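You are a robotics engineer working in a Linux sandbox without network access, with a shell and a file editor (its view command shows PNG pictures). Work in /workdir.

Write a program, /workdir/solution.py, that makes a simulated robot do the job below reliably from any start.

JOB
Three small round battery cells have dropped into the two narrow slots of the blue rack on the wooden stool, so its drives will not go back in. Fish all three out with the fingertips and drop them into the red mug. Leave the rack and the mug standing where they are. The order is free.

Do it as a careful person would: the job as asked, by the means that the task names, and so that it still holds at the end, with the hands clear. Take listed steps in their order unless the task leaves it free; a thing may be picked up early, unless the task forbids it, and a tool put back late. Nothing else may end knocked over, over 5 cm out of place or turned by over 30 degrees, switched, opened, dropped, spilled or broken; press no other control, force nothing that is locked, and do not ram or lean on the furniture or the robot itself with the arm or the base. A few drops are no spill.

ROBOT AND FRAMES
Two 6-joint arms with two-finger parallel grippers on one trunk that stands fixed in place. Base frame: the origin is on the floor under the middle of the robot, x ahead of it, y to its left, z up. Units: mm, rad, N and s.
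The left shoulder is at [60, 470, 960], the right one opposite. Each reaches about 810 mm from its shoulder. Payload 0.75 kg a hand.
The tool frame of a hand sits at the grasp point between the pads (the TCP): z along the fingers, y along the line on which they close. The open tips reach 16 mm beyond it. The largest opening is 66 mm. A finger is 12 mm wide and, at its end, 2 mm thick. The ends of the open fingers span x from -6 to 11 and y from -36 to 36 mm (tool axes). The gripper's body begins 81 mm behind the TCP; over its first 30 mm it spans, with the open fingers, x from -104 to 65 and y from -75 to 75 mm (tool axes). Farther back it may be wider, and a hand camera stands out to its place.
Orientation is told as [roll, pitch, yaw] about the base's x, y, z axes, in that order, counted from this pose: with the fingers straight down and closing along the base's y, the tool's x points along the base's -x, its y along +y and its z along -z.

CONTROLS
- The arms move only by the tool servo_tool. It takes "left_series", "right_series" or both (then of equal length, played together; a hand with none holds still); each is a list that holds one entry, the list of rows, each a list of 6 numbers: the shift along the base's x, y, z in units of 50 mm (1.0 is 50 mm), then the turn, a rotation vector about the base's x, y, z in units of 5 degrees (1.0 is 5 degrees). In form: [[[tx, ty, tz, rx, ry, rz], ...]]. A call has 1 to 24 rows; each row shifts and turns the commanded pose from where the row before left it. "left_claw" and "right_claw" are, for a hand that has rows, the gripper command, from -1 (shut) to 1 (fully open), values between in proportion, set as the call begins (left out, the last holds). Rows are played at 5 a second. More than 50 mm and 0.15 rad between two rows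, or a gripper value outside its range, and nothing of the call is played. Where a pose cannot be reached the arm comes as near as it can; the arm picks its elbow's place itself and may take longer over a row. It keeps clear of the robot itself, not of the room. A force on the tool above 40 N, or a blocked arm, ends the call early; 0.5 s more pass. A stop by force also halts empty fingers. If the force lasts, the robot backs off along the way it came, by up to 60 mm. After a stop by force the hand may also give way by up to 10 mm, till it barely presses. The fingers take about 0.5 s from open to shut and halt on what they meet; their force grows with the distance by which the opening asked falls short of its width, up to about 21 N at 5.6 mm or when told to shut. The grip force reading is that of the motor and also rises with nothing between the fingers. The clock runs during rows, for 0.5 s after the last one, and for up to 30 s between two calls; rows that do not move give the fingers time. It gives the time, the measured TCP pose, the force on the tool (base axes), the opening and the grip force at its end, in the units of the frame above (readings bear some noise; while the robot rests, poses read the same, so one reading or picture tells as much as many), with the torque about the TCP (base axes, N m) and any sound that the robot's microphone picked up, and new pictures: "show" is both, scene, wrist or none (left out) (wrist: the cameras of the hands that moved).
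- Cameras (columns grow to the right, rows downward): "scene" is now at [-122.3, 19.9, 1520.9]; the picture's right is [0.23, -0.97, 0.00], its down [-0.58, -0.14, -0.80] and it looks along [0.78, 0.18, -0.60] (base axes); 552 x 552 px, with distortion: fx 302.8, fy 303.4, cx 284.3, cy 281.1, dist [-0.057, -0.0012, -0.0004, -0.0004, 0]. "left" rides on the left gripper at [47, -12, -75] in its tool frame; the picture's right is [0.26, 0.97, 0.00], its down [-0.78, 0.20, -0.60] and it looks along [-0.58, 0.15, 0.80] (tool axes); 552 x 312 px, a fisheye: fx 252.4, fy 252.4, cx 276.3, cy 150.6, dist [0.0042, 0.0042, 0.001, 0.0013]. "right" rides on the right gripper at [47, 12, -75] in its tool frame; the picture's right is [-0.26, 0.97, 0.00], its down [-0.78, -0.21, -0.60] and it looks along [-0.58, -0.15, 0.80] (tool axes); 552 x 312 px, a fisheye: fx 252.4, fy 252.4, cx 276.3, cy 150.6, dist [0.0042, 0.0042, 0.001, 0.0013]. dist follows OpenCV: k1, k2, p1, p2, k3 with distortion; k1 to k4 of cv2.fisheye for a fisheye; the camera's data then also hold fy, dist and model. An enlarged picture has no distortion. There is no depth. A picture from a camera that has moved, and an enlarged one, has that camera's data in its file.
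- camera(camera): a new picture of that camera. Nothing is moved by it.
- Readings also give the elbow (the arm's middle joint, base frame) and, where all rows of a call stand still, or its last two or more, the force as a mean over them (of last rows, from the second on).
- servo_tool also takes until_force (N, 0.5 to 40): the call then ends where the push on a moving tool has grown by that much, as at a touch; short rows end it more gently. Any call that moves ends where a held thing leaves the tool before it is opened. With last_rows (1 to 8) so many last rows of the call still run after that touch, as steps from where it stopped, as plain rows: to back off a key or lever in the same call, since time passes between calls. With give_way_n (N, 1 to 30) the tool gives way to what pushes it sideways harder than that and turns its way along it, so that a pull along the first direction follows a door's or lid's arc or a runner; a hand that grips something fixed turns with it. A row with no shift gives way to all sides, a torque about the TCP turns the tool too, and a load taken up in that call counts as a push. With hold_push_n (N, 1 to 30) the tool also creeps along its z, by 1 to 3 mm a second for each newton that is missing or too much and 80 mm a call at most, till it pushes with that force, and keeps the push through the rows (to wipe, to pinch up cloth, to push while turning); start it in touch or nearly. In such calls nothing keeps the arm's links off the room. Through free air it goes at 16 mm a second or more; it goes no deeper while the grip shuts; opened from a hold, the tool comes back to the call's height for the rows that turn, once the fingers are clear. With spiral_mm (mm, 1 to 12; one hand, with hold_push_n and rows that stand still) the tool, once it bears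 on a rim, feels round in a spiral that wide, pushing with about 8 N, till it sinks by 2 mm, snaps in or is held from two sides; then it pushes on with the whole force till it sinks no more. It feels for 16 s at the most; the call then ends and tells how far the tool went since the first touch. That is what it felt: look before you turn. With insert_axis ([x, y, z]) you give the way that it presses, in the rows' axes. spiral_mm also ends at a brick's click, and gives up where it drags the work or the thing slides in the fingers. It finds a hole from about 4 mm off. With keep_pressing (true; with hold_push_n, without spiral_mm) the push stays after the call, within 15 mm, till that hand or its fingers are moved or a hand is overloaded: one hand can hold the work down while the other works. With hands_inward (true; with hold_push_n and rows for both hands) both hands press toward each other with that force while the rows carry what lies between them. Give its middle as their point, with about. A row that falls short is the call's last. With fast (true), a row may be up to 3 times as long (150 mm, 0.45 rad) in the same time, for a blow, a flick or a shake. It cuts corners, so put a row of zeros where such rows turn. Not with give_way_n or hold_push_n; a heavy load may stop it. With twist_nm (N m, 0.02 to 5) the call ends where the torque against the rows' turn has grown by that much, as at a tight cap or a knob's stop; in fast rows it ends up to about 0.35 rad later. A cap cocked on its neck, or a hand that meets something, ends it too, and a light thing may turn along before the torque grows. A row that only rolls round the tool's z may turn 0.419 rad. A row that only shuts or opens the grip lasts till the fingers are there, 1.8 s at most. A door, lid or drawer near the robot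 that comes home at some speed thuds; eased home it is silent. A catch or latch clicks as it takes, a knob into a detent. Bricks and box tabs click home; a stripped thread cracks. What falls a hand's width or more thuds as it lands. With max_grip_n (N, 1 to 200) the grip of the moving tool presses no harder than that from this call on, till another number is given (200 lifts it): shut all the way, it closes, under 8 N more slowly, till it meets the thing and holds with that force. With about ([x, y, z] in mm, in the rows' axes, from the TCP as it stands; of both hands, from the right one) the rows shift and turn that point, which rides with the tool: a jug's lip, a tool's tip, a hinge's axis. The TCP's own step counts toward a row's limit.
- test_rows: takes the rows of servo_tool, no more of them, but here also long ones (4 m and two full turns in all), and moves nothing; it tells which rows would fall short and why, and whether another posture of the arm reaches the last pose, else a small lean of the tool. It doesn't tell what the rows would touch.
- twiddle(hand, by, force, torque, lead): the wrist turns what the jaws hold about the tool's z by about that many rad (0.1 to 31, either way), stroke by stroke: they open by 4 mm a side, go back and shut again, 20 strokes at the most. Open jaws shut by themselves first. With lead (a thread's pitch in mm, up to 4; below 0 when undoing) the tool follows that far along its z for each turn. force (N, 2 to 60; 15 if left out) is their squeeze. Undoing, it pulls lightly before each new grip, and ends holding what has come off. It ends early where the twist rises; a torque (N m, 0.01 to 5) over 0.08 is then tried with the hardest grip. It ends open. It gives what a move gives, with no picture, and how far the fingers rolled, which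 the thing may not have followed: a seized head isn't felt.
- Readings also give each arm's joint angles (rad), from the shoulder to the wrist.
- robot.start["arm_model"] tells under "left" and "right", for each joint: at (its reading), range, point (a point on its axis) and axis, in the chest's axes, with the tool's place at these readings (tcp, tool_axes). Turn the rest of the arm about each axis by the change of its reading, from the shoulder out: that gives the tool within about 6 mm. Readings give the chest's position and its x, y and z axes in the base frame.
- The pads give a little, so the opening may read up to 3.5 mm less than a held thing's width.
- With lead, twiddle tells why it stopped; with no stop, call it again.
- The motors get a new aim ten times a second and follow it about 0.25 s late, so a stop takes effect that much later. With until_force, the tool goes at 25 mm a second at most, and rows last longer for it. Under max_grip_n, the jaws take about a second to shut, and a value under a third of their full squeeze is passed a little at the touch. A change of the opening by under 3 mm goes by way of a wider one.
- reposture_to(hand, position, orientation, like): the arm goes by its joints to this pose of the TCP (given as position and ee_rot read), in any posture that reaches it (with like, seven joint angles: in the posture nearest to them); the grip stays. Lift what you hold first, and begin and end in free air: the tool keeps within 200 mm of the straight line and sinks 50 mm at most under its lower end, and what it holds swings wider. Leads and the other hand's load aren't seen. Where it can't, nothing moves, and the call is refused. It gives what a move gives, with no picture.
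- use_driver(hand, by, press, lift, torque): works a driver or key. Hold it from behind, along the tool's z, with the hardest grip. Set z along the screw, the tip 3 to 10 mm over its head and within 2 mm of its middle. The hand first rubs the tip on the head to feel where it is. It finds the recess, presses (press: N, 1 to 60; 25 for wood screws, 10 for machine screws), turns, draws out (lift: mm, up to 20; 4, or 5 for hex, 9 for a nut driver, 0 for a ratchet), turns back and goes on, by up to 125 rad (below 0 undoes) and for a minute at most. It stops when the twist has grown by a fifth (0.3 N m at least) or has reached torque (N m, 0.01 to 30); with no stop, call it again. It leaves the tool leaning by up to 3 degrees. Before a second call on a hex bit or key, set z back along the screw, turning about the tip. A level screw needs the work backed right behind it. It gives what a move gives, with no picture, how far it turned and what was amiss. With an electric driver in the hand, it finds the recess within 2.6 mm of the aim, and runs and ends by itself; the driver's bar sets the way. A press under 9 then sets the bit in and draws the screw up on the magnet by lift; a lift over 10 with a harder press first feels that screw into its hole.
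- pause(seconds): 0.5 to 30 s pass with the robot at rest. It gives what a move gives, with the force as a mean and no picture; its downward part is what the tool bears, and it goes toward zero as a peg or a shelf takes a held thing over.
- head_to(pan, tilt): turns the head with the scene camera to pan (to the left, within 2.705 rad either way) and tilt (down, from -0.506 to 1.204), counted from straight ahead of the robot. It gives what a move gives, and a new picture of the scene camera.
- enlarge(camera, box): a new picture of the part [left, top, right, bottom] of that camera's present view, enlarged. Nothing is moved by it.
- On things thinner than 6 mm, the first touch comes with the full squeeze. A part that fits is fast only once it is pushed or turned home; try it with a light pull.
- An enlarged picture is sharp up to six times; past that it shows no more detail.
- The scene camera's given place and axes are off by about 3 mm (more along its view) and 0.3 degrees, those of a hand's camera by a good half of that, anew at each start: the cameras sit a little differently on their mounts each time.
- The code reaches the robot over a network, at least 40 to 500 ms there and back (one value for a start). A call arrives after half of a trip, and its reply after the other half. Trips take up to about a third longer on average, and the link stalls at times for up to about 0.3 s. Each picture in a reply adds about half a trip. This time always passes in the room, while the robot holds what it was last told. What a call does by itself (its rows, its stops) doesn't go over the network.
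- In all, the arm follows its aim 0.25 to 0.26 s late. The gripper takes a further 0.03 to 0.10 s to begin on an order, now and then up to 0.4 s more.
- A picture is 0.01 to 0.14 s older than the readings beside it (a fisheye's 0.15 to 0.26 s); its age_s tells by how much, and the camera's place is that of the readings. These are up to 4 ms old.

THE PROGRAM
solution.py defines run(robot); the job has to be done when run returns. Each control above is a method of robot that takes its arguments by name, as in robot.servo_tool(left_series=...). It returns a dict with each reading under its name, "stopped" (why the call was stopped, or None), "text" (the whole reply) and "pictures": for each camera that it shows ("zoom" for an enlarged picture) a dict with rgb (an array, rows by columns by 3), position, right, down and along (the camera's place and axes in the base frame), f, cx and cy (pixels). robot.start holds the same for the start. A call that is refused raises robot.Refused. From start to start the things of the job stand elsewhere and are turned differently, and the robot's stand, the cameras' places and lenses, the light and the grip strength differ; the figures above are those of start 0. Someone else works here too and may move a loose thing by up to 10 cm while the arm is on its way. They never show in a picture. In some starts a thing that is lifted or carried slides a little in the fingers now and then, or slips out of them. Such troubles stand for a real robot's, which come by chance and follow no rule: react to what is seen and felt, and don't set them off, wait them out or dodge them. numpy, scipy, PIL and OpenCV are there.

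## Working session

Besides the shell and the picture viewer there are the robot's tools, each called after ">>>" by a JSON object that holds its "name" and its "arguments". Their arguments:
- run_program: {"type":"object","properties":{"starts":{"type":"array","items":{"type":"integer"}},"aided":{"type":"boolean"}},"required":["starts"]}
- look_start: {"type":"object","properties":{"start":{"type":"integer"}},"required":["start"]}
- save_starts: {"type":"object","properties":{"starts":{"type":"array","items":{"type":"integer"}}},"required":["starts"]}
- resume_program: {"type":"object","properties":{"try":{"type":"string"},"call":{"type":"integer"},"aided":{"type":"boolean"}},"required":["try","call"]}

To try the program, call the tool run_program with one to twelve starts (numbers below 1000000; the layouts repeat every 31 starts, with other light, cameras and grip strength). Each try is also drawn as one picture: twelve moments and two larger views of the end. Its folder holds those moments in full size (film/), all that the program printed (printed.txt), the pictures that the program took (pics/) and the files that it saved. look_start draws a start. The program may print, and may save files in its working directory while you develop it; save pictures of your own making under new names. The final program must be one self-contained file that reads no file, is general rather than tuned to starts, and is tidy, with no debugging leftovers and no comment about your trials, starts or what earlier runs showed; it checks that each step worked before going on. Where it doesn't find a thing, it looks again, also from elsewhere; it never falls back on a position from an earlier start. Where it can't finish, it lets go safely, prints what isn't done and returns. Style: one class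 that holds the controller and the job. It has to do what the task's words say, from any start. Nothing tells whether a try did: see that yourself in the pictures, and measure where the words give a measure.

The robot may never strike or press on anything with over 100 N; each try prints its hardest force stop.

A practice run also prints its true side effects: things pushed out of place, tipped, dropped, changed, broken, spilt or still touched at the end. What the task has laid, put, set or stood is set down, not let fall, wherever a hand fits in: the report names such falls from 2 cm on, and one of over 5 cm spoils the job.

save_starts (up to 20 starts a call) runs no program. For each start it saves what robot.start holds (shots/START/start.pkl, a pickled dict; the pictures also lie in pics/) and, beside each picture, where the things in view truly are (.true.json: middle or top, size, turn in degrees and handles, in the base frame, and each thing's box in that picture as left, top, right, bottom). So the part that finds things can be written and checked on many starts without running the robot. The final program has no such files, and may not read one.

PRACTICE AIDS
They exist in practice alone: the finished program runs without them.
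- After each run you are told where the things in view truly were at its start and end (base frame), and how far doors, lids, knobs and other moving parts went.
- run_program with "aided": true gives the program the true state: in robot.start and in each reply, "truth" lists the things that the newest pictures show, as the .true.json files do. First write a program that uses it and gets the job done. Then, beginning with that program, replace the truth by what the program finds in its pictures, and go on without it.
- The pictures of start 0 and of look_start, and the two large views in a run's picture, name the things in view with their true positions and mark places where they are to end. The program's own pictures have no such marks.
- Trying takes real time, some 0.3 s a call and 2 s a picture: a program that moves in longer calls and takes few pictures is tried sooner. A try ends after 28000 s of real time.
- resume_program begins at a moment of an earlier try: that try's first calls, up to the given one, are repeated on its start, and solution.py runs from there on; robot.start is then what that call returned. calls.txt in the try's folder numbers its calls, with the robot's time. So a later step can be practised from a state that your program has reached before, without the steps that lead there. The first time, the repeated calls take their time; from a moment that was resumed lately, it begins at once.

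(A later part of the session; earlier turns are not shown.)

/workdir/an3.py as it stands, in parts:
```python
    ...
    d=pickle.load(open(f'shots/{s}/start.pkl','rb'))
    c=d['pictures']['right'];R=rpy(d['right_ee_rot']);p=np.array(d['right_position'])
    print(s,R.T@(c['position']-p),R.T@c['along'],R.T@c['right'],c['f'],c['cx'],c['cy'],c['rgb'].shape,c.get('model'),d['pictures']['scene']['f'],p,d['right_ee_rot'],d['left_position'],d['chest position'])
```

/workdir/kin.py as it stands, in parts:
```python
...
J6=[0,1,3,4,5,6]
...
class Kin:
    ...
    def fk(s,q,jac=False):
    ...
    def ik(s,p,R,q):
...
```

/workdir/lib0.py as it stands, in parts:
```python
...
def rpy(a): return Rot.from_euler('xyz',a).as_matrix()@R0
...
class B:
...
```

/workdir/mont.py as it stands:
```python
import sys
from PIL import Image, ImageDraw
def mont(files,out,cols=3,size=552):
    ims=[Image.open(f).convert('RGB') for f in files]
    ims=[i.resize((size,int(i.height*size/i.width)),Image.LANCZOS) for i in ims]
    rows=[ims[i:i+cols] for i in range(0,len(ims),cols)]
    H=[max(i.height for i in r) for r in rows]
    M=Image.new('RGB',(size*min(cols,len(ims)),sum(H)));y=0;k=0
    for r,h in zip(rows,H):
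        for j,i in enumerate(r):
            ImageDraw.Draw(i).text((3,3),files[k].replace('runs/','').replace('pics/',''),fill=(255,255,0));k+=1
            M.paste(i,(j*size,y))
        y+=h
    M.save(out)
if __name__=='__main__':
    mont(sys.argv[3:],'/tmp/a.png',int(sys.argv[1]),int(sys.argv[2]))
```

>>> {"name": "run_program", "arguments": {"starts": [3,11,19,30], "aided": true}}

```text
start 3: the program ran to its end; ended at 22 s after 18 calls; force stops 0; side effects: none; picture: runs/007_start3/film.png
truly, at the start (base frame, mm): rechargeable cell middle [530.0, -148.0, 769.0], turned -45.0 degrees; mug middle [560.0, -42.0, 786.0], turned 125.0 degrees; rechargeable cell middle [488.0, -106.0, 769.0], turned -45.0 degrees; rechargeable cell middle [509.0, -128.0, 791.0], turned -45.0 degrees; disk rack middle [488.0, -148.0, 761.0], turned -45.0 degrees
truly, at the end (base frame, mm): rechargeable cell middle [530.0, -148.0, 769.0], turned -45.0 degrees; mug middle [560.0, -42.0, 786.0], turned 125.0 degrees; rechargeable cell middle [488.0, -106.0, 769.0], turned -45.0 degrees; rechargeable cell middle [509.0, -128.0, 791.0], turned -45.0 degrees; disk rack middle [488.0, -148.0, 761.0], turned -45.0 degrees; bar stool middle [530.0, -106.0, 368.0], turned -45.0 degrees
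 t 2.5 cmd [ 230.  260. 1120.] err [ 3.1 -4.4  3.4] [ 0.46  0.29 -0.  ] F [6.6, -11.6, 6.6] gap 66.0 0.1 [0.894, -0.251, 0.0, 1.627, -0.002, 1.775, 0.892] None
 t 4.3 cmd [ 230. -260. 1120.] err [ 2.6  3.3 -3.5] [-0.69  0.29  0.12] F [8.6, 9.8, 5.8] gap 66.0 0.0 [0.894, -0.258, 0.0, 1.658, -0.003, 1.754, 0.89] None
view t 8.7 cmd [ 449. -187.  921.] err [-4.  -5.5 -3.5] [-0.43  0.82  0.15] F [-12.3, -7.4, 0.3] gap 66.0 0.0 [0.607, 0.344, 0.0, 1.597, 0.047, 1.011, -0.202] None
high t 11.1 cmd [ 487.3  -148.7   853.92] err [ 0.5  -4.6   0.68] [-0.05  0.34  0.31] F [2.8, 3.2, 5.2] gap 30.0 0.0 [0.606, 0.492, 0.0, 1.648, 0.152, 0.567, -0.295] None
low t 13.1 cmd [ 495.05 -140.95  831.45] err [-3.75 -7.65 -3.55] [-0.51  1.02  0.21] F [-11.7, -8.9, 4.1] gap 30.0 0.0 [0.611, 0.562, 0.0, 1.625, 0.157, 0.534, -0.297] None
up t 15.8 cmd [ 495.05 -140.95  961.45] err [ -4.35  -4.25 -23.45] [-1.46  2.34  0.38] F [0.2, -1.6, -9.1] gap 30.0 0.2 [0.618, 0.415, 0.0, 1.457, 0.103, 0.873, -0.225] None
mug20 t 18.1 cmd [522.02 -74.51 930.  ] err [-3.82 -4.09 -4.3 ] [-0.24  0.7   0.1 ] F [-19.3, -16.4, -4.2] gap 30.0 0.2 [0.705, 0.7, 0.0, 0.993, 0.007, 1.112, -0.007] None
mug20 t 20.8 cmd [544.81 -55.01 900.  ] err [-2.61 -3.19 -4.9 ] [-0.4   0.72  0.17] F [-23.2, -19.7, -3.6] gap 30.0 0.1 [0.705, 0.88, 0.0, 0.763, 0.005, 1.164, -0.007] None

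start 11: the program ran to its end; ended at 17 s after 18 calls; force stops 0; side effects: none; picture: runs/007_start11/film.png
truly, at the start (base frame, mm): rechargeable cell middle [530.0, -78.0, 769.0], turned -45.0 degrees; mug middle [629.0, 14.0, 786.0], turned -51.0 degrees; rechargeable cell middle [488.0, -35.0, 769.0], turned -45.0 degrees; rechargeable cell middle [509.0, -57.0, 791.0], turned -45.0 degrees; disk rack middle [488.0, -78.0, 761.0], turned -45.0 degrees
truly, at the end (base frame, mm): rechargeable cell middle [530.0, -78.0, 769.0], turned -45.0 degrees; mug middle [629.0, 14.0, 786.0], turned -51.0 degrees; rechargeable cell middle [488.0, -35.0, 769.0], turned -45.0 degrees; rechargeable cell middle [509.0, -57.0, 791.0], turned -45.0 degrees; disk rack middle [488.0, -78.0, 761.0], turned -45.0 degrees; bar stool middle [530.0, -35.0, 368.0], turned -45.0 degrees
 t 2.0 cmd [ 230.  260. 1120.] err [ 2.3 -3.3  0.7] [ 0.29  0.29 -0.12] F [5.5, -9.0, 5.1] gap 65.9 0.1 [0.892, -0.258, 0.0, 1.644, 0.0, 1.765, 0.89] None
 t 3.8 cmd [ 230. -260. 1120.] err [ 1.5  4.5 -0.2] [-0.63  0.52  0.12] F [8.5, 10.9, 7.9] gap 65.9 0.2 [0.895, -0.253, 0.0, 1.644, 0.0, 1.766, 0.894] None
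view t 7.3 cmd [ 449. -117.  921.] err [-5.7 -4.8 -0.5] [-0.51  1.07  0.06] F [-13.8, -11.1, -0.4] gap 65.9 0.1 [0.731, 0.48, 0.0, 1.367, 0.019, 1.107, -0.063] None
high t 9.2 cmd [487.3  -78.7  853.92] err [-1.2  -2.4   3.58] [0.11 0.25 0.33] F [2.7, 4.3, 5.1] gap 30.0 0.0 [0.73, 0.614, 0.0, 1.419, 0.051, 0.66, -0.094] None
low t 10.6 cmd [495.05 -70.95 831.45] err [-5.15 -6.75 -2.65] [-0.66  1.02  0.21] F [-14.8, -12.6, 4.7] gap 30.0 0.0 [0.73, 0.684, 0.0, 1.391, 0.051, 0.635, -0.094] None
up t 12.8 cmd [495.05 -70.95 961.45] err [ -3.75  -5.05 -28.05] [-1.89  2.63  0.33] F [-2.5, -2.4, -9.5] gap 30.0 0.0 [0.73, 0.576, 0.0, 1.203, 0.04, 0.967, -0.079] None
mug38 t 14.8 cmd [590.91 -18.4  930.  ] err [-5.51 -3.1  -7.3 ] [-0.81  1.29  0.7 ] F [-26.2, -21.2, -1.0] gap 30.0 0.0 [0.703, 0.902, 0.0, 0.721, 0.016, 0.881, -0.019] None
mug46 t 16.7 cmd [613.77   1.04 900.  ] err [-4.87 -2.94 -6.6 ] [-0.96  1.43  0.38] F [-26.9, -22.1, 0.7] gap 30.0 0.1 [0.703, 0.997, 0.0, 0.696, 0.014, 0.677, -0.016] None

start 19: the program ran to its end; ended at 16 s after 18 calls; force stops 0; side effects: none; picture: runs/007_start19/film.png
truly, at the start (base frame, mm): rechargeable cell middle [566.0, -42.0, 769.0], turned -45.0 degrees; mug middle [643.0, 45.0, 786.0], turned 11.0 degrees; rechargeable cell middle [523.0, 0.0, 769.0], turned -45.0 degrees; rechargeable cell middle [544.0, -22.0, 791.0], turned -45.0 degrees; disk rack middle [523.0, -42.0, 761.0], turned -45.0 degrees
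truly, at the end (base frame, mm): rechargeable cell middle [566.0, -42.0, 769.0], turned -45.0 degrees; mug middle [643.0, 45.0, 786.0], turned 11.0 degrees; rechargeable cell middle [523.0, 0.0, 769.0], turned -45.0 degrees; rechargeable cell middle [544.0, -22.0, 791.0], turned -45.0 degrees; disk rack middle [523.0, -42.0, 761.0], turned -45.0 degrees; bar stool middle [566.0, 0.0, 368.0], turned -45.0 degrees
 t 2.2 cmd [ 230.  260. 1120.] err [ 2.3 -4.2  2.1] [ 0.57  0.4  -0.12] F [7.5, -10.9, 6.3] gap 66.0 0.0 [0.894, -0.251, 0.0, 1.634, 0.0, 1.773, 0.89] None
 t 3.9 cmd [ 230. -260. 1120.] err [2.9 2.5 1. ] [-0.63  0.4   0.23] F [9.4, 9.6, 6.4] gap 66.0 0.0 [0.888, -0.257, 0.0, 1.641, 0.0, 1.77, 0.883] None
view t 7.6 cmd [484. -81. 921.] err [-5.2 -2.3 -1.2] [-0.31  0.86  0.  ] F [-17.4, -15.4, -1.1] gap 66.0 0.2 [0.74, 0.675, 0.0, 1.031, 0.016, 1.239, -0.049] None
high t 9.3 cmd [522.3  -42.7  853.92] err [-1.4  -0.2   1.68] [-0.2   0.35  0.26] F [4.4, 3.3, 6.1] gap 30.0 0.1 [0.74, 0.798, 0.0, 1.08, 0.033, 0.819, -0.068] None
low t 10.6 cmd [530.05 -34.95 831.45] err [-4.75 -3.55 -2.45] [-0.62  0.91  0.3 ] F [-16.6, -15.9, 2.8] gap 30.0 0.0 [0.74, 0.867, 0.0, 1.037, 0.033, 0.805, -0.068] None
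up t 12.6 cmd [530.05 -34.95 961.45] err [ -3.15  -1.25 -33.65] [-2.16  2.52  0.44] F [-0.6, -1.1, -8.2] gap 30.0 0.2 [0.74, 0.824, 0.0, 0.771, 0.028, 1.15, -0.059] None
mug48 t 14.5 cmd [605.53  11.9  930.  ] err [-4.33 -0.5  -4.5 ] [-0.89  1.11  0.74] F [-24.1, -19.4, 0.1] gap 30.0 0.1 [0.724, 0.96, 0.0, 0.679, 0.014, 0.691, -0.017] None
mug59 t 16.0 cmd [628.01  31.76 900.  ] err [-3.71 -0.06 -6.  ] [-0.64  1.18  0.46] F [-20.0, -16.2, 3.8] gap 30.0 0.1 [0.724, 1.063, 0.0, 0.686, 0.019, 0.387, -0.017] None

start 30: the program ran to its end; ended at 17 s after 18 calls; force stops 0; side effects: none; picture: runs/007_start30/film.png
truly, at the start (base frame, mm): rechargeable cell middle [566.0, -42.0, 769.0], turned -45.0 degrees; mug middle [641.0, 76.0, 786.0], turned 59.0 degrees; rechargeable cell middle [523.0, 0.0, 769.0], turned -45.0 degrees; rechargeable cell middle [544.0, -22.0, 791.0], turned -45.0 degrees; disk rack middle [523.0, -42.0, 761.0], turned -45.0 degrees
truly, at the end (base frame, mm): rechargeable cell middle [566.0, -42.0, 769.0], turned -45.0 degrees; mug middle [641.0, 76.0, 786.0], turned 59.0 degrees; rechargeable cell middle [523.0, 0.0, 769.0], turned -45.0 degrees; rechargeable cell middle [544.0, -22.0, 791.0], turned -45.0 degrees; disk rack middle [523.0, -42.0, 761.0], turned -45.0 degrees; bar stool middle [566.0, 0.0, 368.0], turned -45.0 degrees
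 t 1.8 cmd [ 230.  260. 1120.] err [ 2.7 -3.4  0.9] [ 0.63  0.29 -0.  ] F [7.7, -11.0, 6.6] gap 66.1 0.1 [0.89, -0.255, 0.0, 1.641, 0.0, 1.768, 0.89] None
 t 3.5 cmd [ 230. -260. 1120.] err [1.8 4.1 0.1] [-0.52  0.4   0.  ] F [7.7, 11.2, 6.6] gap 66.1 0.2 [0.894, -0.255, 0.0, 1.642, 0.0, 1.766, 0.894] None
view t 7.3 cmd [484. -81. 921.] err [-5.6 -2.7  0.1] [-0.43  0.82 -0.02] F [-17.4, -15.3, -2.5] gap 66.1 0.1 [0.74, 0.675, 0.0, 1.03, 0.014, 1.244, -0.047] None
high t 8.9 cmd [522.3  -42.7  853.92] err [-2.3  -0.8   3.08] [0.19 0.17 0.22] F [3.8, 4.2, 6.2] gap 30.1 0.0 [0.738, 0.789, 0.0, 1.096, 0.038, 0.805, -0.072] None
low t 10.2 cmd [530.05 -34.95 831.45] err [-4.95 -4.25 -1.55] [-0.26  0.77  0.27] F [-17.8, -17.0, 2.4] gap 30.1 0.1 [0.738, 0.859, 0.0, 1.054, 0.038, 0.789, -0.072] None
up t 12.3 cmd [530.05 -34.95 961.45] err [ -4.05  -1.45 -31.65] [-1.9   2.63  0.44] F [-0.3, -0.8, -8.5] gap 30.1 0.1 [0.74, 0.817, 0.0, 0.78, 0.031, 1.15, -0.058] None
mug55 t 14.5 cmd [604.56  41.76 930.  ] err [-2.36 -3.36 -5.7 ] [-0.93  1.09  0.19] F [-23.6, -22.9, 0.4] gap 30.1 0.0 [0.752, 0.997, 0.0, 0.674, 0.01, 0.536, -0.012] None
mug70 t 16.3 cmd [626.43  62.3  900.  ] err [-2.83 -3.6  -6.7 ] [-0.82  0.86  0.38] F [-18.7, -15.5, 5.6] gap 30.1 0.1 [0.752, 1.117, 0.0, 0.698, 0.061, 0.127, -0.065] None
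```

```bash
cd /workdir; python3 mont.py 5 360 runs/007_start3/pics/*zoom.png runs/007_start30/pics/*zoom.png; cat > an4.py <<'E'
import sys
from lib0 import *
from kin import *
np.set_printoptions(precision=0,suppress=True,linewidth=200)
for s in (3,11,19,30):
    L=pickle.load(open(f'runs/007_start{s}/log.pkl','rb'));k=Kin(L[0][1],'right');q0=k.at
    for p,R,o in pickle.load(open(f'runs/007_start{s}/cm.pkl','rb')):
        q=np.array(o['right_joint angles'])[J6];qc=k.ik(p,R,q)
        print(s,'dq',(q-q0)*1000,'q-qc',(q-qc)*1000);q0=q
E
python3 an4.py
```

```text
3 dq [ 217. -262.  195.   -3.   69.  215.] q-qc [ 4. 19. -5. -4. -2.  1.]
3 dq [ -287.   602.   -61.    50.  -743. -1092.] q-qc [ -7.  -7.  21.   5.   2. -12.]
3 dq [  -1.  148.   51.  105. -444.  -93.] q-qc [-11.  -5.   6.  14.   8. -25.]
3 dq [  5.  70. -23.   5. -33.  -2.] q-qc [-10.  -6.  21.  14.   8. -25.]
3 dq [   7. -147. -168.  -54.  339.   72.] q-qc [ -3.  28.  23.  10.  -2. -17.]
3 dq [  87.  285. -464.  -96.  239.  218.] q-qc [ -3. -14.  36.   7. -11.  -6.]
3 dq [   0.  180. -230.   -2.   52.    0.] q-qc [-3. -8. 29.  5. -8. -6.]
11 dq [-147. -433.  435.   -1.   -0. -147.] q-qc [  5.  24. -19.  -1.  10.   5.]
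11 dq [-164.  733. -277.   19. -659. -957.] q-qc [ -2. -13.  22.   7.  12.  -5.]
11 dq [  -1.  134.   52.   32. -447.  -31.] q-qc [ -4. -11.   8.  14.   7. -17.]
11 dq [  0.  70. -28.   0. -25.   0.] q-qc [ -5. -12.  27.  13.   5. -17.]
11 dq [   0. -108. -188.  -11.  332.   15.] q-qc [ -5.  32.  27.  13.  -2. -17.]
11 dq [ -27.  326. -482.  -24.  -86.   60.] q-qc [ -2. -13.  38.  16.  -1. -18.]
11 dq [   0.   95.  -25.   -2. -204.    3.] q-qc [ -2.  -6.  22.  14.  15. -15.]
19 dq [  13. -374.  230.   -1.  146.   11.] q-qc [ -3.  20. -23.  -1.  15.  -7.]
19 dq [-148.  932. -610.   16. -531. -932.] q-qc [  1. -13.  21.   6.   3.   0.]
19 dq [   0.  123.   49.   17. -420.  -19.] q-qc [-0. -3. -4.  5. 15. -7.]
19 dq [  0.  69. -43.   0. -14.   0.] q-qc [ -1. -10.  19.   6.  10.  -8.]
19 dq [   0.  -43. -266.   -5.  345.    9.] q-qc [ -1.  44.  11.   7.   0. -10.]
19 dq [ -16.  136.  -92.  -14. -459.   42.] q-qc [  0.  -2.   7.  14.  21. -17.]
19 dq [   0.  103.    7.    5. -304.    0.] q-qc [  0.  -0.   8.  20.  16. -17.]
30 dq [-149. -410.  366.    1.   45. -146.] q-qc [  4.  22. -22.  -1.  11.   5.]
30 dq [-154.  930. -612.   14. -522. -941.] q-qc [  1. -12.  20.   4.   8.   3.]
30 dq [  -2.  114.   66.   24. -439.  -25.] q-qc [ -2. -11.  11.  10.   1. -11.]
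30 dq [  0.  70. -42.   0. -16.   0.] q-qc [ -3. -17.  35.  10.  -6. -12.]
30 dq [   2.  -42. -274.   -7.  361.   14.] q-qc [-1. 38. 19.  9.  1. -8.]
30 dq [  12.  180. -106.  -21. -614.   46.] q-qc [ -2.  -5.  15.  10.  14. -11.]
30 dq [   0.  120.   24.   51. -409.  -53.] q-qc [ -2. -14.  38.  60.  -2. -63.]
```

View /tmp/a.png

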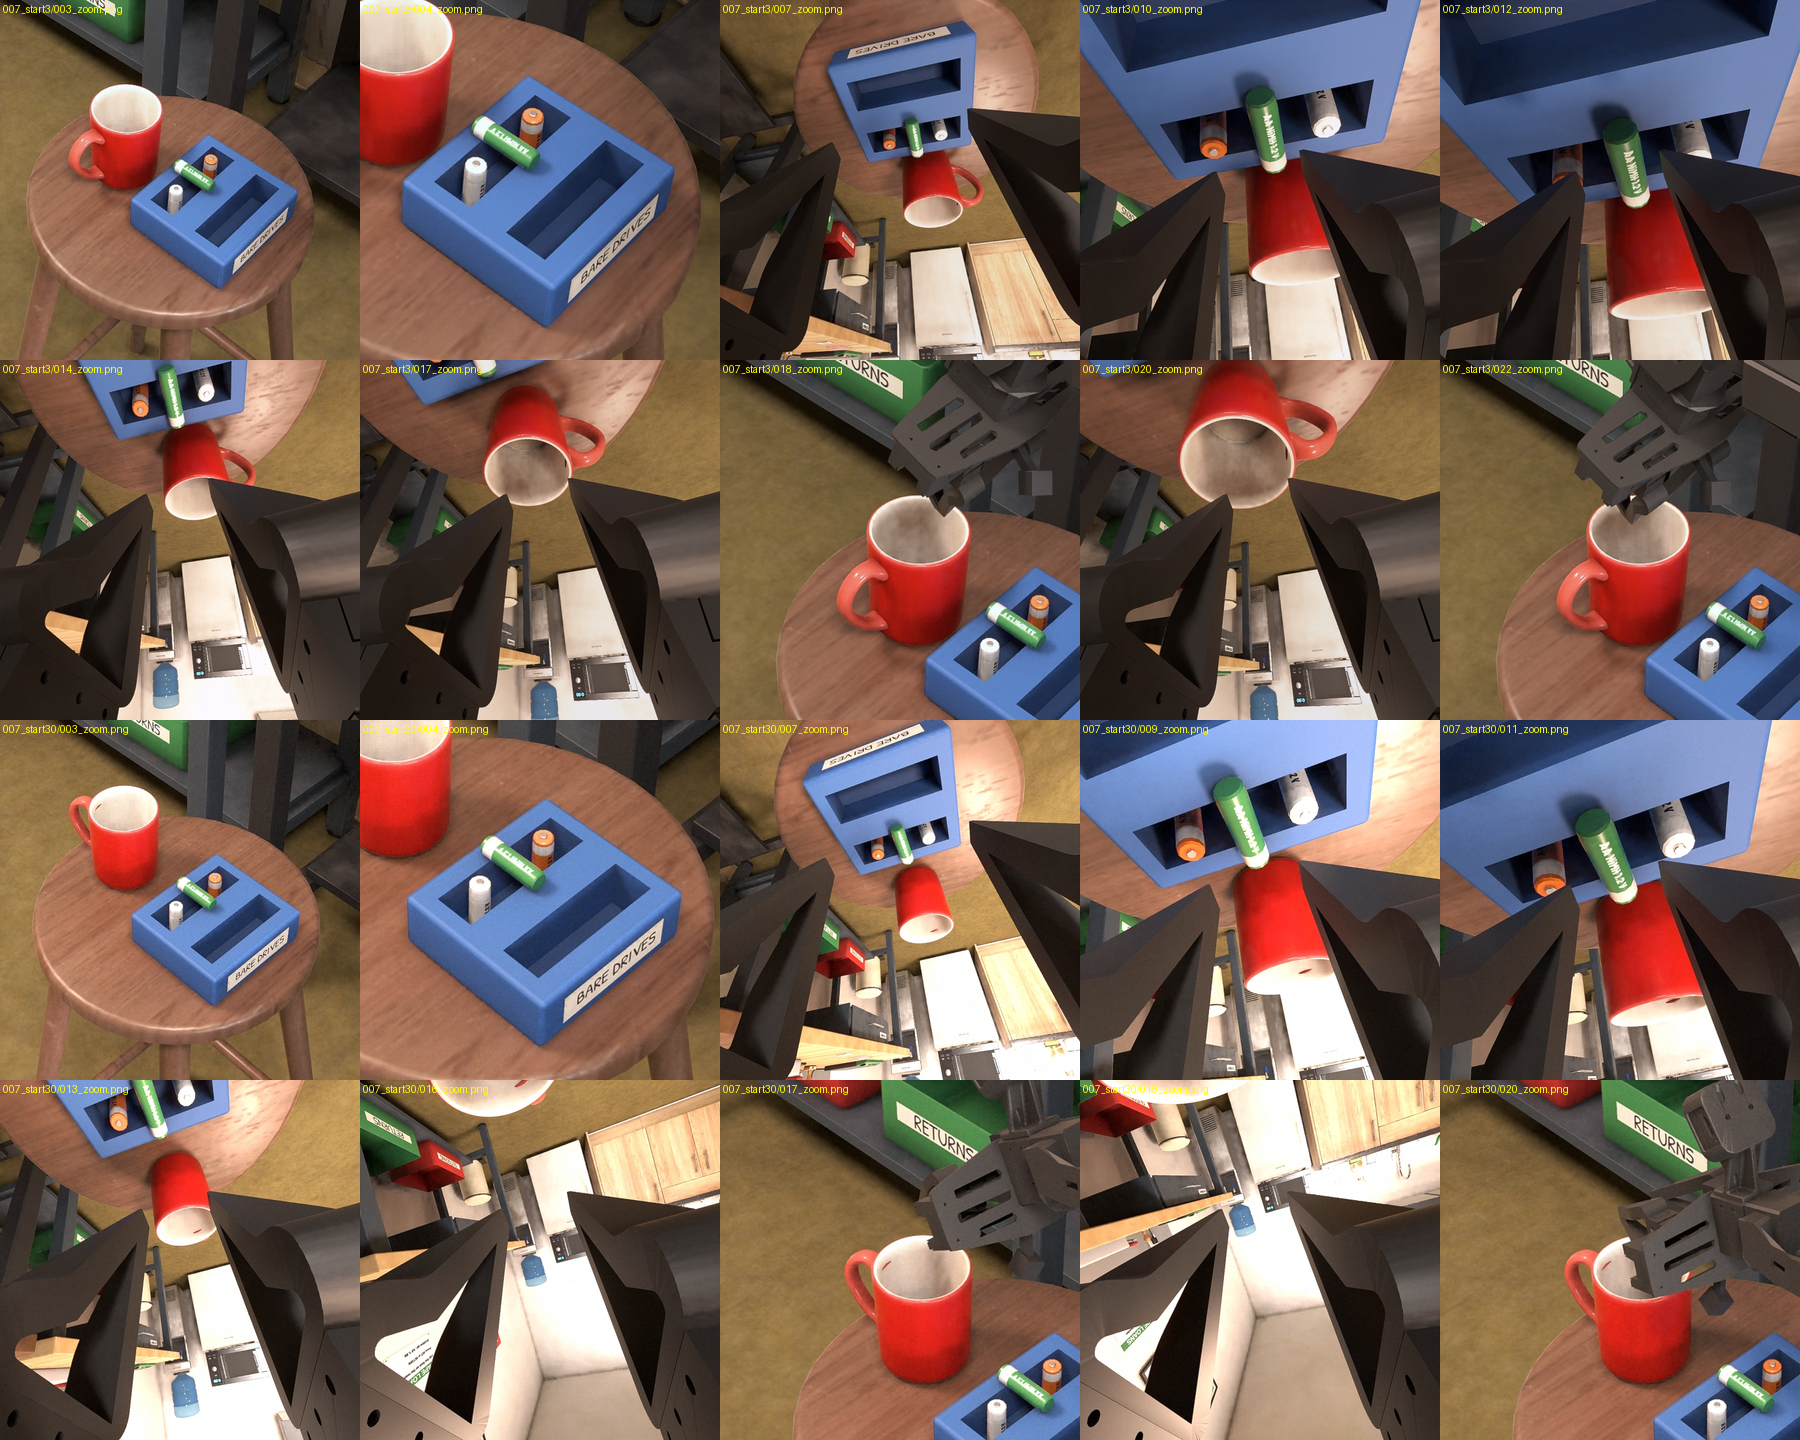

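```bash
cd /workdir; cat lib0.py kin.py > solution.py; cat >> solution.py <<'E'
def run(robot):
    b=B(robot);k=Kin(robot.start,'right')
    b.go([230,260,1120],h='left')
    R=rpy([0,-np.radians(26),np.radians(45)]);P=np.array([480,-70,900.])
    q=k.ik(P,R,[.78,.7,1.2,0,.8,0])
    o=robot.reposture_to(hand='right',position=list(P),orientation=[0,-float(np.radians(26)),float(np.radians(45))],like=list(map(float,np.insert(q,2,0))))
    b.cp['right']=P;b.cR['right']=R
    cm=[(q,0,o)]
    rng=np.random.default_rng(1)
    def go(qq,hold=1,step=15):
        p,R=k.fk(qq);b.go(p,R,hold=hold,step=step);cm.append((qq.copy(),hold,b.o))
    go(q);go(q,10)
    for j,a in ((1,.01),(2,.01),(0,.003),(4,.006)):
        for i in [1,2,3,4,3,2,1,0,-1,-2,-3,-4,-3,-2,-1,0,1,2,3,4]:
            qq=q.copy();qq[j]+=a*i;go(qq)
        go(qq,10);go(qq,20)
        go(q)
    for i in range(40):
        go(q+rng.uniform(-1,1,6)*[.015,.06,.08,.02,.04,.02])
    pickle.dump([(q,h,{k:v for k,v in o.items() if k!='pictures'}) for q,h,o in [(q,0,robot.start)]+cm],open('cm.pkl','wb'))
    print(robot.test_rows(right_series=[[[10,10,0,0,0,0]]]))
E
cat > an5.py <<'E'
import sys,glob
from lib0 import *
from kin import *
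import matplotlib;matplotlib.use('Agg')
import matplotlib.pyplot as plt
ds=sys.argv[1:]
f,ax=plt.subplots(6,len(ds),figsize=(9*len(ds),13),squeeze=False)
for n,d in enumerate(ds):
    L=pickle.load(open(d+'/cm.pkl','rb'));k=Kin(L[0][2],'right');L=L[1:]
    C=np.array([x[0] for x in L]);Q=np.array([k.ik(np.array(o['right_position']),rpy(o['right_ee_rot']),q) for q,h,o in L])
    for j in range(6):
        ax[j,n].plot((C[:,j]-C[0,j])*1e3,'.-');ax[j,n].plot((Q[:,j]-C[0,j])*1e3,'.-');ax[j,n].plot((Q-C)[:,j]*1e3,'k.-',lw=.5);ax[j,n].grid()
plt.tight_layout();plt.savefig('/tmp/a.png',dpi=90)
E
python3 -c "import matplotlib; print(matplotlib.__version__)"
```

```text
Traceback (most recent call last):
  File "<string>", line 1, in <module>
    import matplotlib; print(matplotlib.__version__)
    ^^^^^^^^^^^^^^^^^
ModuleNotFoundError: No module named 'matplotlib'
```

>>> {"name": "run_program", "arguments": {"starts": [3,19], "aided": true}}

```text
start 3: the program ran to its end; ended at 209 s after 137 calls; force stops 0; side effects: none; picture: runs/008_start3/film.png
truly, at the start (base frame, mm): rechargeable cell middle [530.0, -148.0, 769.0], turned -45.0 degrees; mug middle [560.0, -42.0, 786.0], turned 125.0 degrees; rechargeable cell middle [488.0, -106.0, 769.0], turned -45.0 degrees; rechargeable cell middle [509.0, -128.0, 791.0], turned -45.0 degrees; disk rack middle [488.0, -148.0, 761.0], turned -45.0 degrees
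truly, at the end (base frame, mm): rechargeable cell middle [530.0, -148.0, 769.0], turned -45.0 degrees; mug middle [560.0, -42.0, 786.0], turned 125.0 degrees; rechargeable cell middle [488.0, -106.0, 769.0], turned -45.0 degrees; rechargeable cell middle [509.0, -128.0, 791.0], turned -45.0 degrees; disk rack middle [488.0, -148.0, 761.0], turned -45.0 degrees; bar stool middle [530.0, -106.0, 368.0], turned -45.0 degrees
5, 0.017, 0.763, -0.037] None
 t 198.2 cmd [481.02 -78.66 913.5 ] err [ -3.82  -0.34 -26.2 ] [-1.58  1.96  0.09] F [13.2, 12.9, -4.6] gap 66.0 0.1 [0.749, 0.574, 0.0, 1.368, 0.016, 0.789, -0.035] None
 t 199.9 cmd [468.62 -73.85 876.24] err [-2.52 -0.25 -4.64] [-0.25  0.63 -0.22] F [-2.8, -3.6, 2.6] gap 66.0 0.2 [0.77, 0.597, 0.0, 1.375, 0.012, 0.794, -0.044] None
 t 201.3 cmd [479.19 -78.71 865.49] err [-5.29 -0.49 -5.89] [-0.61  0.58  0.41] F [-3.4, -3.3, 5.1] gap 66.0 0.1 [0.75, 0.621, 0.0, 1.375, 0.028, 0.771, -0.037] None
 t 203.1 cmd [484.65 -76.32 913.83] err [ -3.95   0.02 -26.53] [-1.8   2.21  0.28] F [13.1, 13.1, -3.4] gap 66.0 0.0 [0.745, 0.572, 0.0, 1.382, 0.026, 0.747, -0.026] None
 t 204.5 cmd [496.94 -60.97 922.55] err [-3.34 -2.13 -8.35] [-0.69  1.15 -0.25] F [-13.2, -12.8, -3.1] gap 66.0 0.0 [0.747, 0.571, 0.0, 1.307, 0.03, 0.759, -0.051] None
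 t 205.9 cmd [496.52 -65.28 942.14] err [ -2.82   0.68 -27.84] [-1.6   1.88  0.15] F [15.3, 14.6, -2.6] gap 66.0 0.0 [0.747, 0.569, 0.0, 1.311, 0.023, 0.759, -0.021] None
 t 208.1 cmd [460.7  -74.83 867.15] err [-1.   -0.97 -1.85] [-0.01  0.18 -0.15] F [1.1, 1.1, 4.0] gap 66.0 0.1 [0.77, 0.597, 0.0, 1.391, 0.035, 0.801, -0.058] None
{'stopped': None, 'text': 'right hand would fall short: row 1 (row 1: joint 2 at its end (1 is at the shoulder); short by 602.0 mm and 0.0 rad; no clear posture reaches the last pose from here)', 'right hand would fall short': 'row 1 (row 1: joint 2 at its end (1 is at the shoulder); short by 602.0 mm and 0.0 rad; no clear posture reaches the last pose from here)', 'truth': [{'name': 'rechargeable cell', 'centre': [530.0, -148.0, 769.0], 'size': [14.0, 14.0, 49.0], 'yaw': -45.0, 'tilt': 0, 'foot_top_z': [745.0, 794.0]}, {'name': 'mug', 'centre': [560.0, -42.0, 786.0], 'size': [116.0, 78.0, 95.0], 'yaw': 125.0, 'tilt': 0, 'foot_top_z': [739.0, 834.0], 'handles': [[529.0, 2.0, 794.0]]}, {'name': 'rechargeable cell', 'centre': [488.0, -106.0, 769.0], 'size': [14.0, 14.0, 49.0], 'yaw': -45.0, 'tilt': 0, 'foot_top_z': [745.0, 794.0]}, {'name': 'rechargeable cell', 'centre': [509.0, -128.0, 791.0], 'size': [14.0, 14.0, 49.0], 'yaw': -45.0, 'tilt': 90, 'foot_top_z': [782.0, 800.0]}, {'name': 'disk rack', 'centre': [488.0, -148.0, 761.0], 'size': [135.0, 125.0, 45.0], 'yaw': -45.0, 'tilt': 0, 'foot_top_z': [739.0, 784.0]}, {'name': 'bar stool', 'centre': [530.0, -106.0, 368.0], 'size': [378.0, 378.0, 741.0], 'yaw': -45.0, 'tilt': 0, 'foot_top_z': [-2.0, 739.0]}], 'pictures': {}}

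start 19: the program ran to its end; ended at 174 s after 137 calls; force stops 0; side effects: none; picture: runs/008_start19/film.png
truly, at the start (base frame, mm): rechargeable cell middle [566.0, -42.0, 769.0], turned -45.0 degrees; mug middle [643.0, 45.0, 786.0], turned 11.0 degrees; rechargeable cell middle [523.0, 0.0, 769.0], turned -45.0 degrees; rechargeable cell middle [544.0, -22.0, 791.0], turned -45.0 degrees; disk rack middle [523.0, -42.0, 761.0], turned -45.0 degrees
truly, at the end (base frame, mm): rechargeable cell middle [566.0, -42.0, 769.0], turned -45.0 degrees; mug middle [643.0, 45.0, 786.0], turned 11.0 degrees; rechargeable cell middle [523.0, 0.0, 769.0], turned -45.0 degrees; rechargeable cell middle [544.0, -22.0, 791.0], turned -45.0 degrees; disk rack middle [523.0, -42.0, 761.0], turned -45.0 degrees; bar stool middle [566.0, 0.0, 368.0], turned -45.0 degrees
4, 0.0, 1.29, 0.016, 0.766, -0.038] None
 t 165.9 cmd [481.03 -78.66 913.5 ] err [ -2.73   1.06 -27.1 ] [-1.7   2.    0.18] F [14.9, 15.0, -4.6] gap 66.0 0.1 [0.749, 0.581, 0.0, 1.36, 0.017, 0.794, -0.037] None
 t 167.3 cmd [468.61 -73.86 876.24] err [-0.31 -1.14 -2.14] [-0.04  0.43 -0.28] F [2.6, 2.6, 6.3] gap 66.0 0.1 [0.764, 0.593, 0.0, 1.374, 0.014, 0.794, -0.049] None
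 t 168.4 cmd [479.18 -78.72 865.5 ] err [-5.08 -0.68 -6.2 ] [-0.73  0.71  0.41] F [-7.0, -6.0, 2.7] gap 66.0 0.0 [0.749, 0.623, 0.0, 1.372, 0.028, 0.775, -0.037] None
 t 170.0 cmd [484.66 -76.32 913.84] err [ -5.26  -1.38 -28.94] [-2.03  2.39  0.09] F [12.2, 11.8, -6.1] gap 66.0 0.1 [0.747, 0.571, 0.0, 1.389, 0.023, 0.745, -0.019] None
 t 171.2 cmd [496.94 -60.96 922.54] err [ -3.64  -2.44 -10.64] [-0.72  1.03  0.04] F [-13.5, -12.9, -1.5] gap 66.0 0.1 [0.747, 0.572, 0.0, 1.316, 0.03, 0.75, -0.054] None
 t 172.3 cmd [496.53 -65.27 942.14] err [ -3.83  -0.33 -31.24] [-2.03  2.18  0.49] F [8.3, 9.0, -5.2] gap 66.0 0.0 [0.745, 0.572, 0.0, 1.316, 0.024, 0.763, -0.03] None
 t 174.3 cmd [460.69 -74.84 867.15] err [ 0.01 -1.16 -3.25] [ 0.1   0.45 -0.4 ] F [2.9, 2.0, 6.1] gap 66.0 0.0 [0.768, 0.602, 0.0, 1.388, 0.038, 0.801, -0.058] None
{'stopped': None, 'text': 'right hand would fall short: row 1 (row 1: joint 2 at its end (1 is at the shoulder); short by 602.0 mm and 0.0 rad; no clear posture reaches the last pose from here)', 'right hand would fall short': 'row 1 (row 1: joint 2 at its end (1 is at the shoulder); short by 602.0 mm and 0.0 rad; no clear posture reaches the last pose from here)', 'truth': [{'name': 'rechargeable cell', 'centre': [566.0, -42.0, 769.0], 'size': [14.0, 14.0, 49.0], 'yaw': -45.0, 'tilt': 0, 'foot_top_z': [745.0, 794.0]}, {'name': 'mug', 'centre': [643.0, 45.0, 786.0], 'size': [116.0, 78.0, 95.0], 'yaw': 11.0, 'tilt': 0, 'foot_top_z': [739.0, 834.0], 'handles': [[696.0, 55.0, 794.0]]}, {'name': 'rechargeable cell', 'centre': [523.0, 0.0, 769.0], 'size': [14.0, 14.0, 49.0], 'yaw': -45.0, 'tilt': 0, 'foot_top_z': [745.0, 794.0]}, {'name': 'rechargeable cell', 'centre': [544.0, -22.0, 791.0], 'size': [14.0, 14.0, 49.0], 'yaw': -45.0, 'tilt': 90, 'foot_top_z':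 [782.0, 800.0]}, {'name': 'disk rack', 'centre': [523.0, -42.0, 761.0], 'size': [135.0, 125.0, 45.0], 'yaw': -45.0, 'tilt': 0, 'foot_top_z': [739.0, 784.0]}, {'name': 'bar stool', 'centre': [566.0, 0.0, 368.0], 'size': [378.0, 378.0, 741.0], 'yaw': -45.0, 'tilt': 0, 'foot_top_z': [-2.0, 739.0]}], 'pictures': {}}
```

```bash
cd /workdir; cat > an5.py <<'E'
import sys,glob
from lib0 import *
from kin import *
def plot(series,W=900,H=220):
    im=np.full((H,W,3),255,'u1');lo=min(s.min() for s in series);hi=max(s.max() for s in series)
    Y=lambda v:int(H-8-(v-lo)/(hi-lo)*(H-16))
    st=10 if hi-lo<120 else 20
    if hi-lo<50: st=5
    for v in range(int(lo//st)*st,int(hi)+1,st):
        cv2.line(im,(0,Y(v)),(W,Y(v)),(220,220,220) if v else (150,150,150));cv2.putText(im,str(v),(0,Y(v)+4),0,.35,(0,0,0))
    for s,c in zip(series,[(255,0,0),(0,128,255),(0,0,0)]):
        p=np.array([(25+i*(W-30)//len(s),Y(v)) for i,v in enumerate(s)],'i4');cv2.polylines(im,[p],False,c,1,cv2.LINE_AA)
        for x in p: cv2.circle(im,tuple(map(int,x)),2,c,-1)
    return im
if __name__=='__main__':
  cols=[]
  for n,d in enumerate(sys.argv[1:]):
    L=pickle.load(open(d+'/cm.pkl','rb'));k=Kin(L[0][2],'right');L=L[1:]
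    C=np.array([x[0] for x in L]);Q=np.array([k.ik(np.array(o['right_position']),rpy(o['right_ee_rot']),q) for q,h,o in L])
    cols.append(np.vstack([plot([(C[:,j]-C[0,j])*1e3,(Q[:,j]-C[0,j])*1e3,(Q-C)[:,j]*1e3]) for j in range(6)]))
  cv2.imwrite('/tmp/a.png',np.hstack(cols))
E
python3 an5.py runs/008_start3 runs/008_start19
```

```text
(no output)
```

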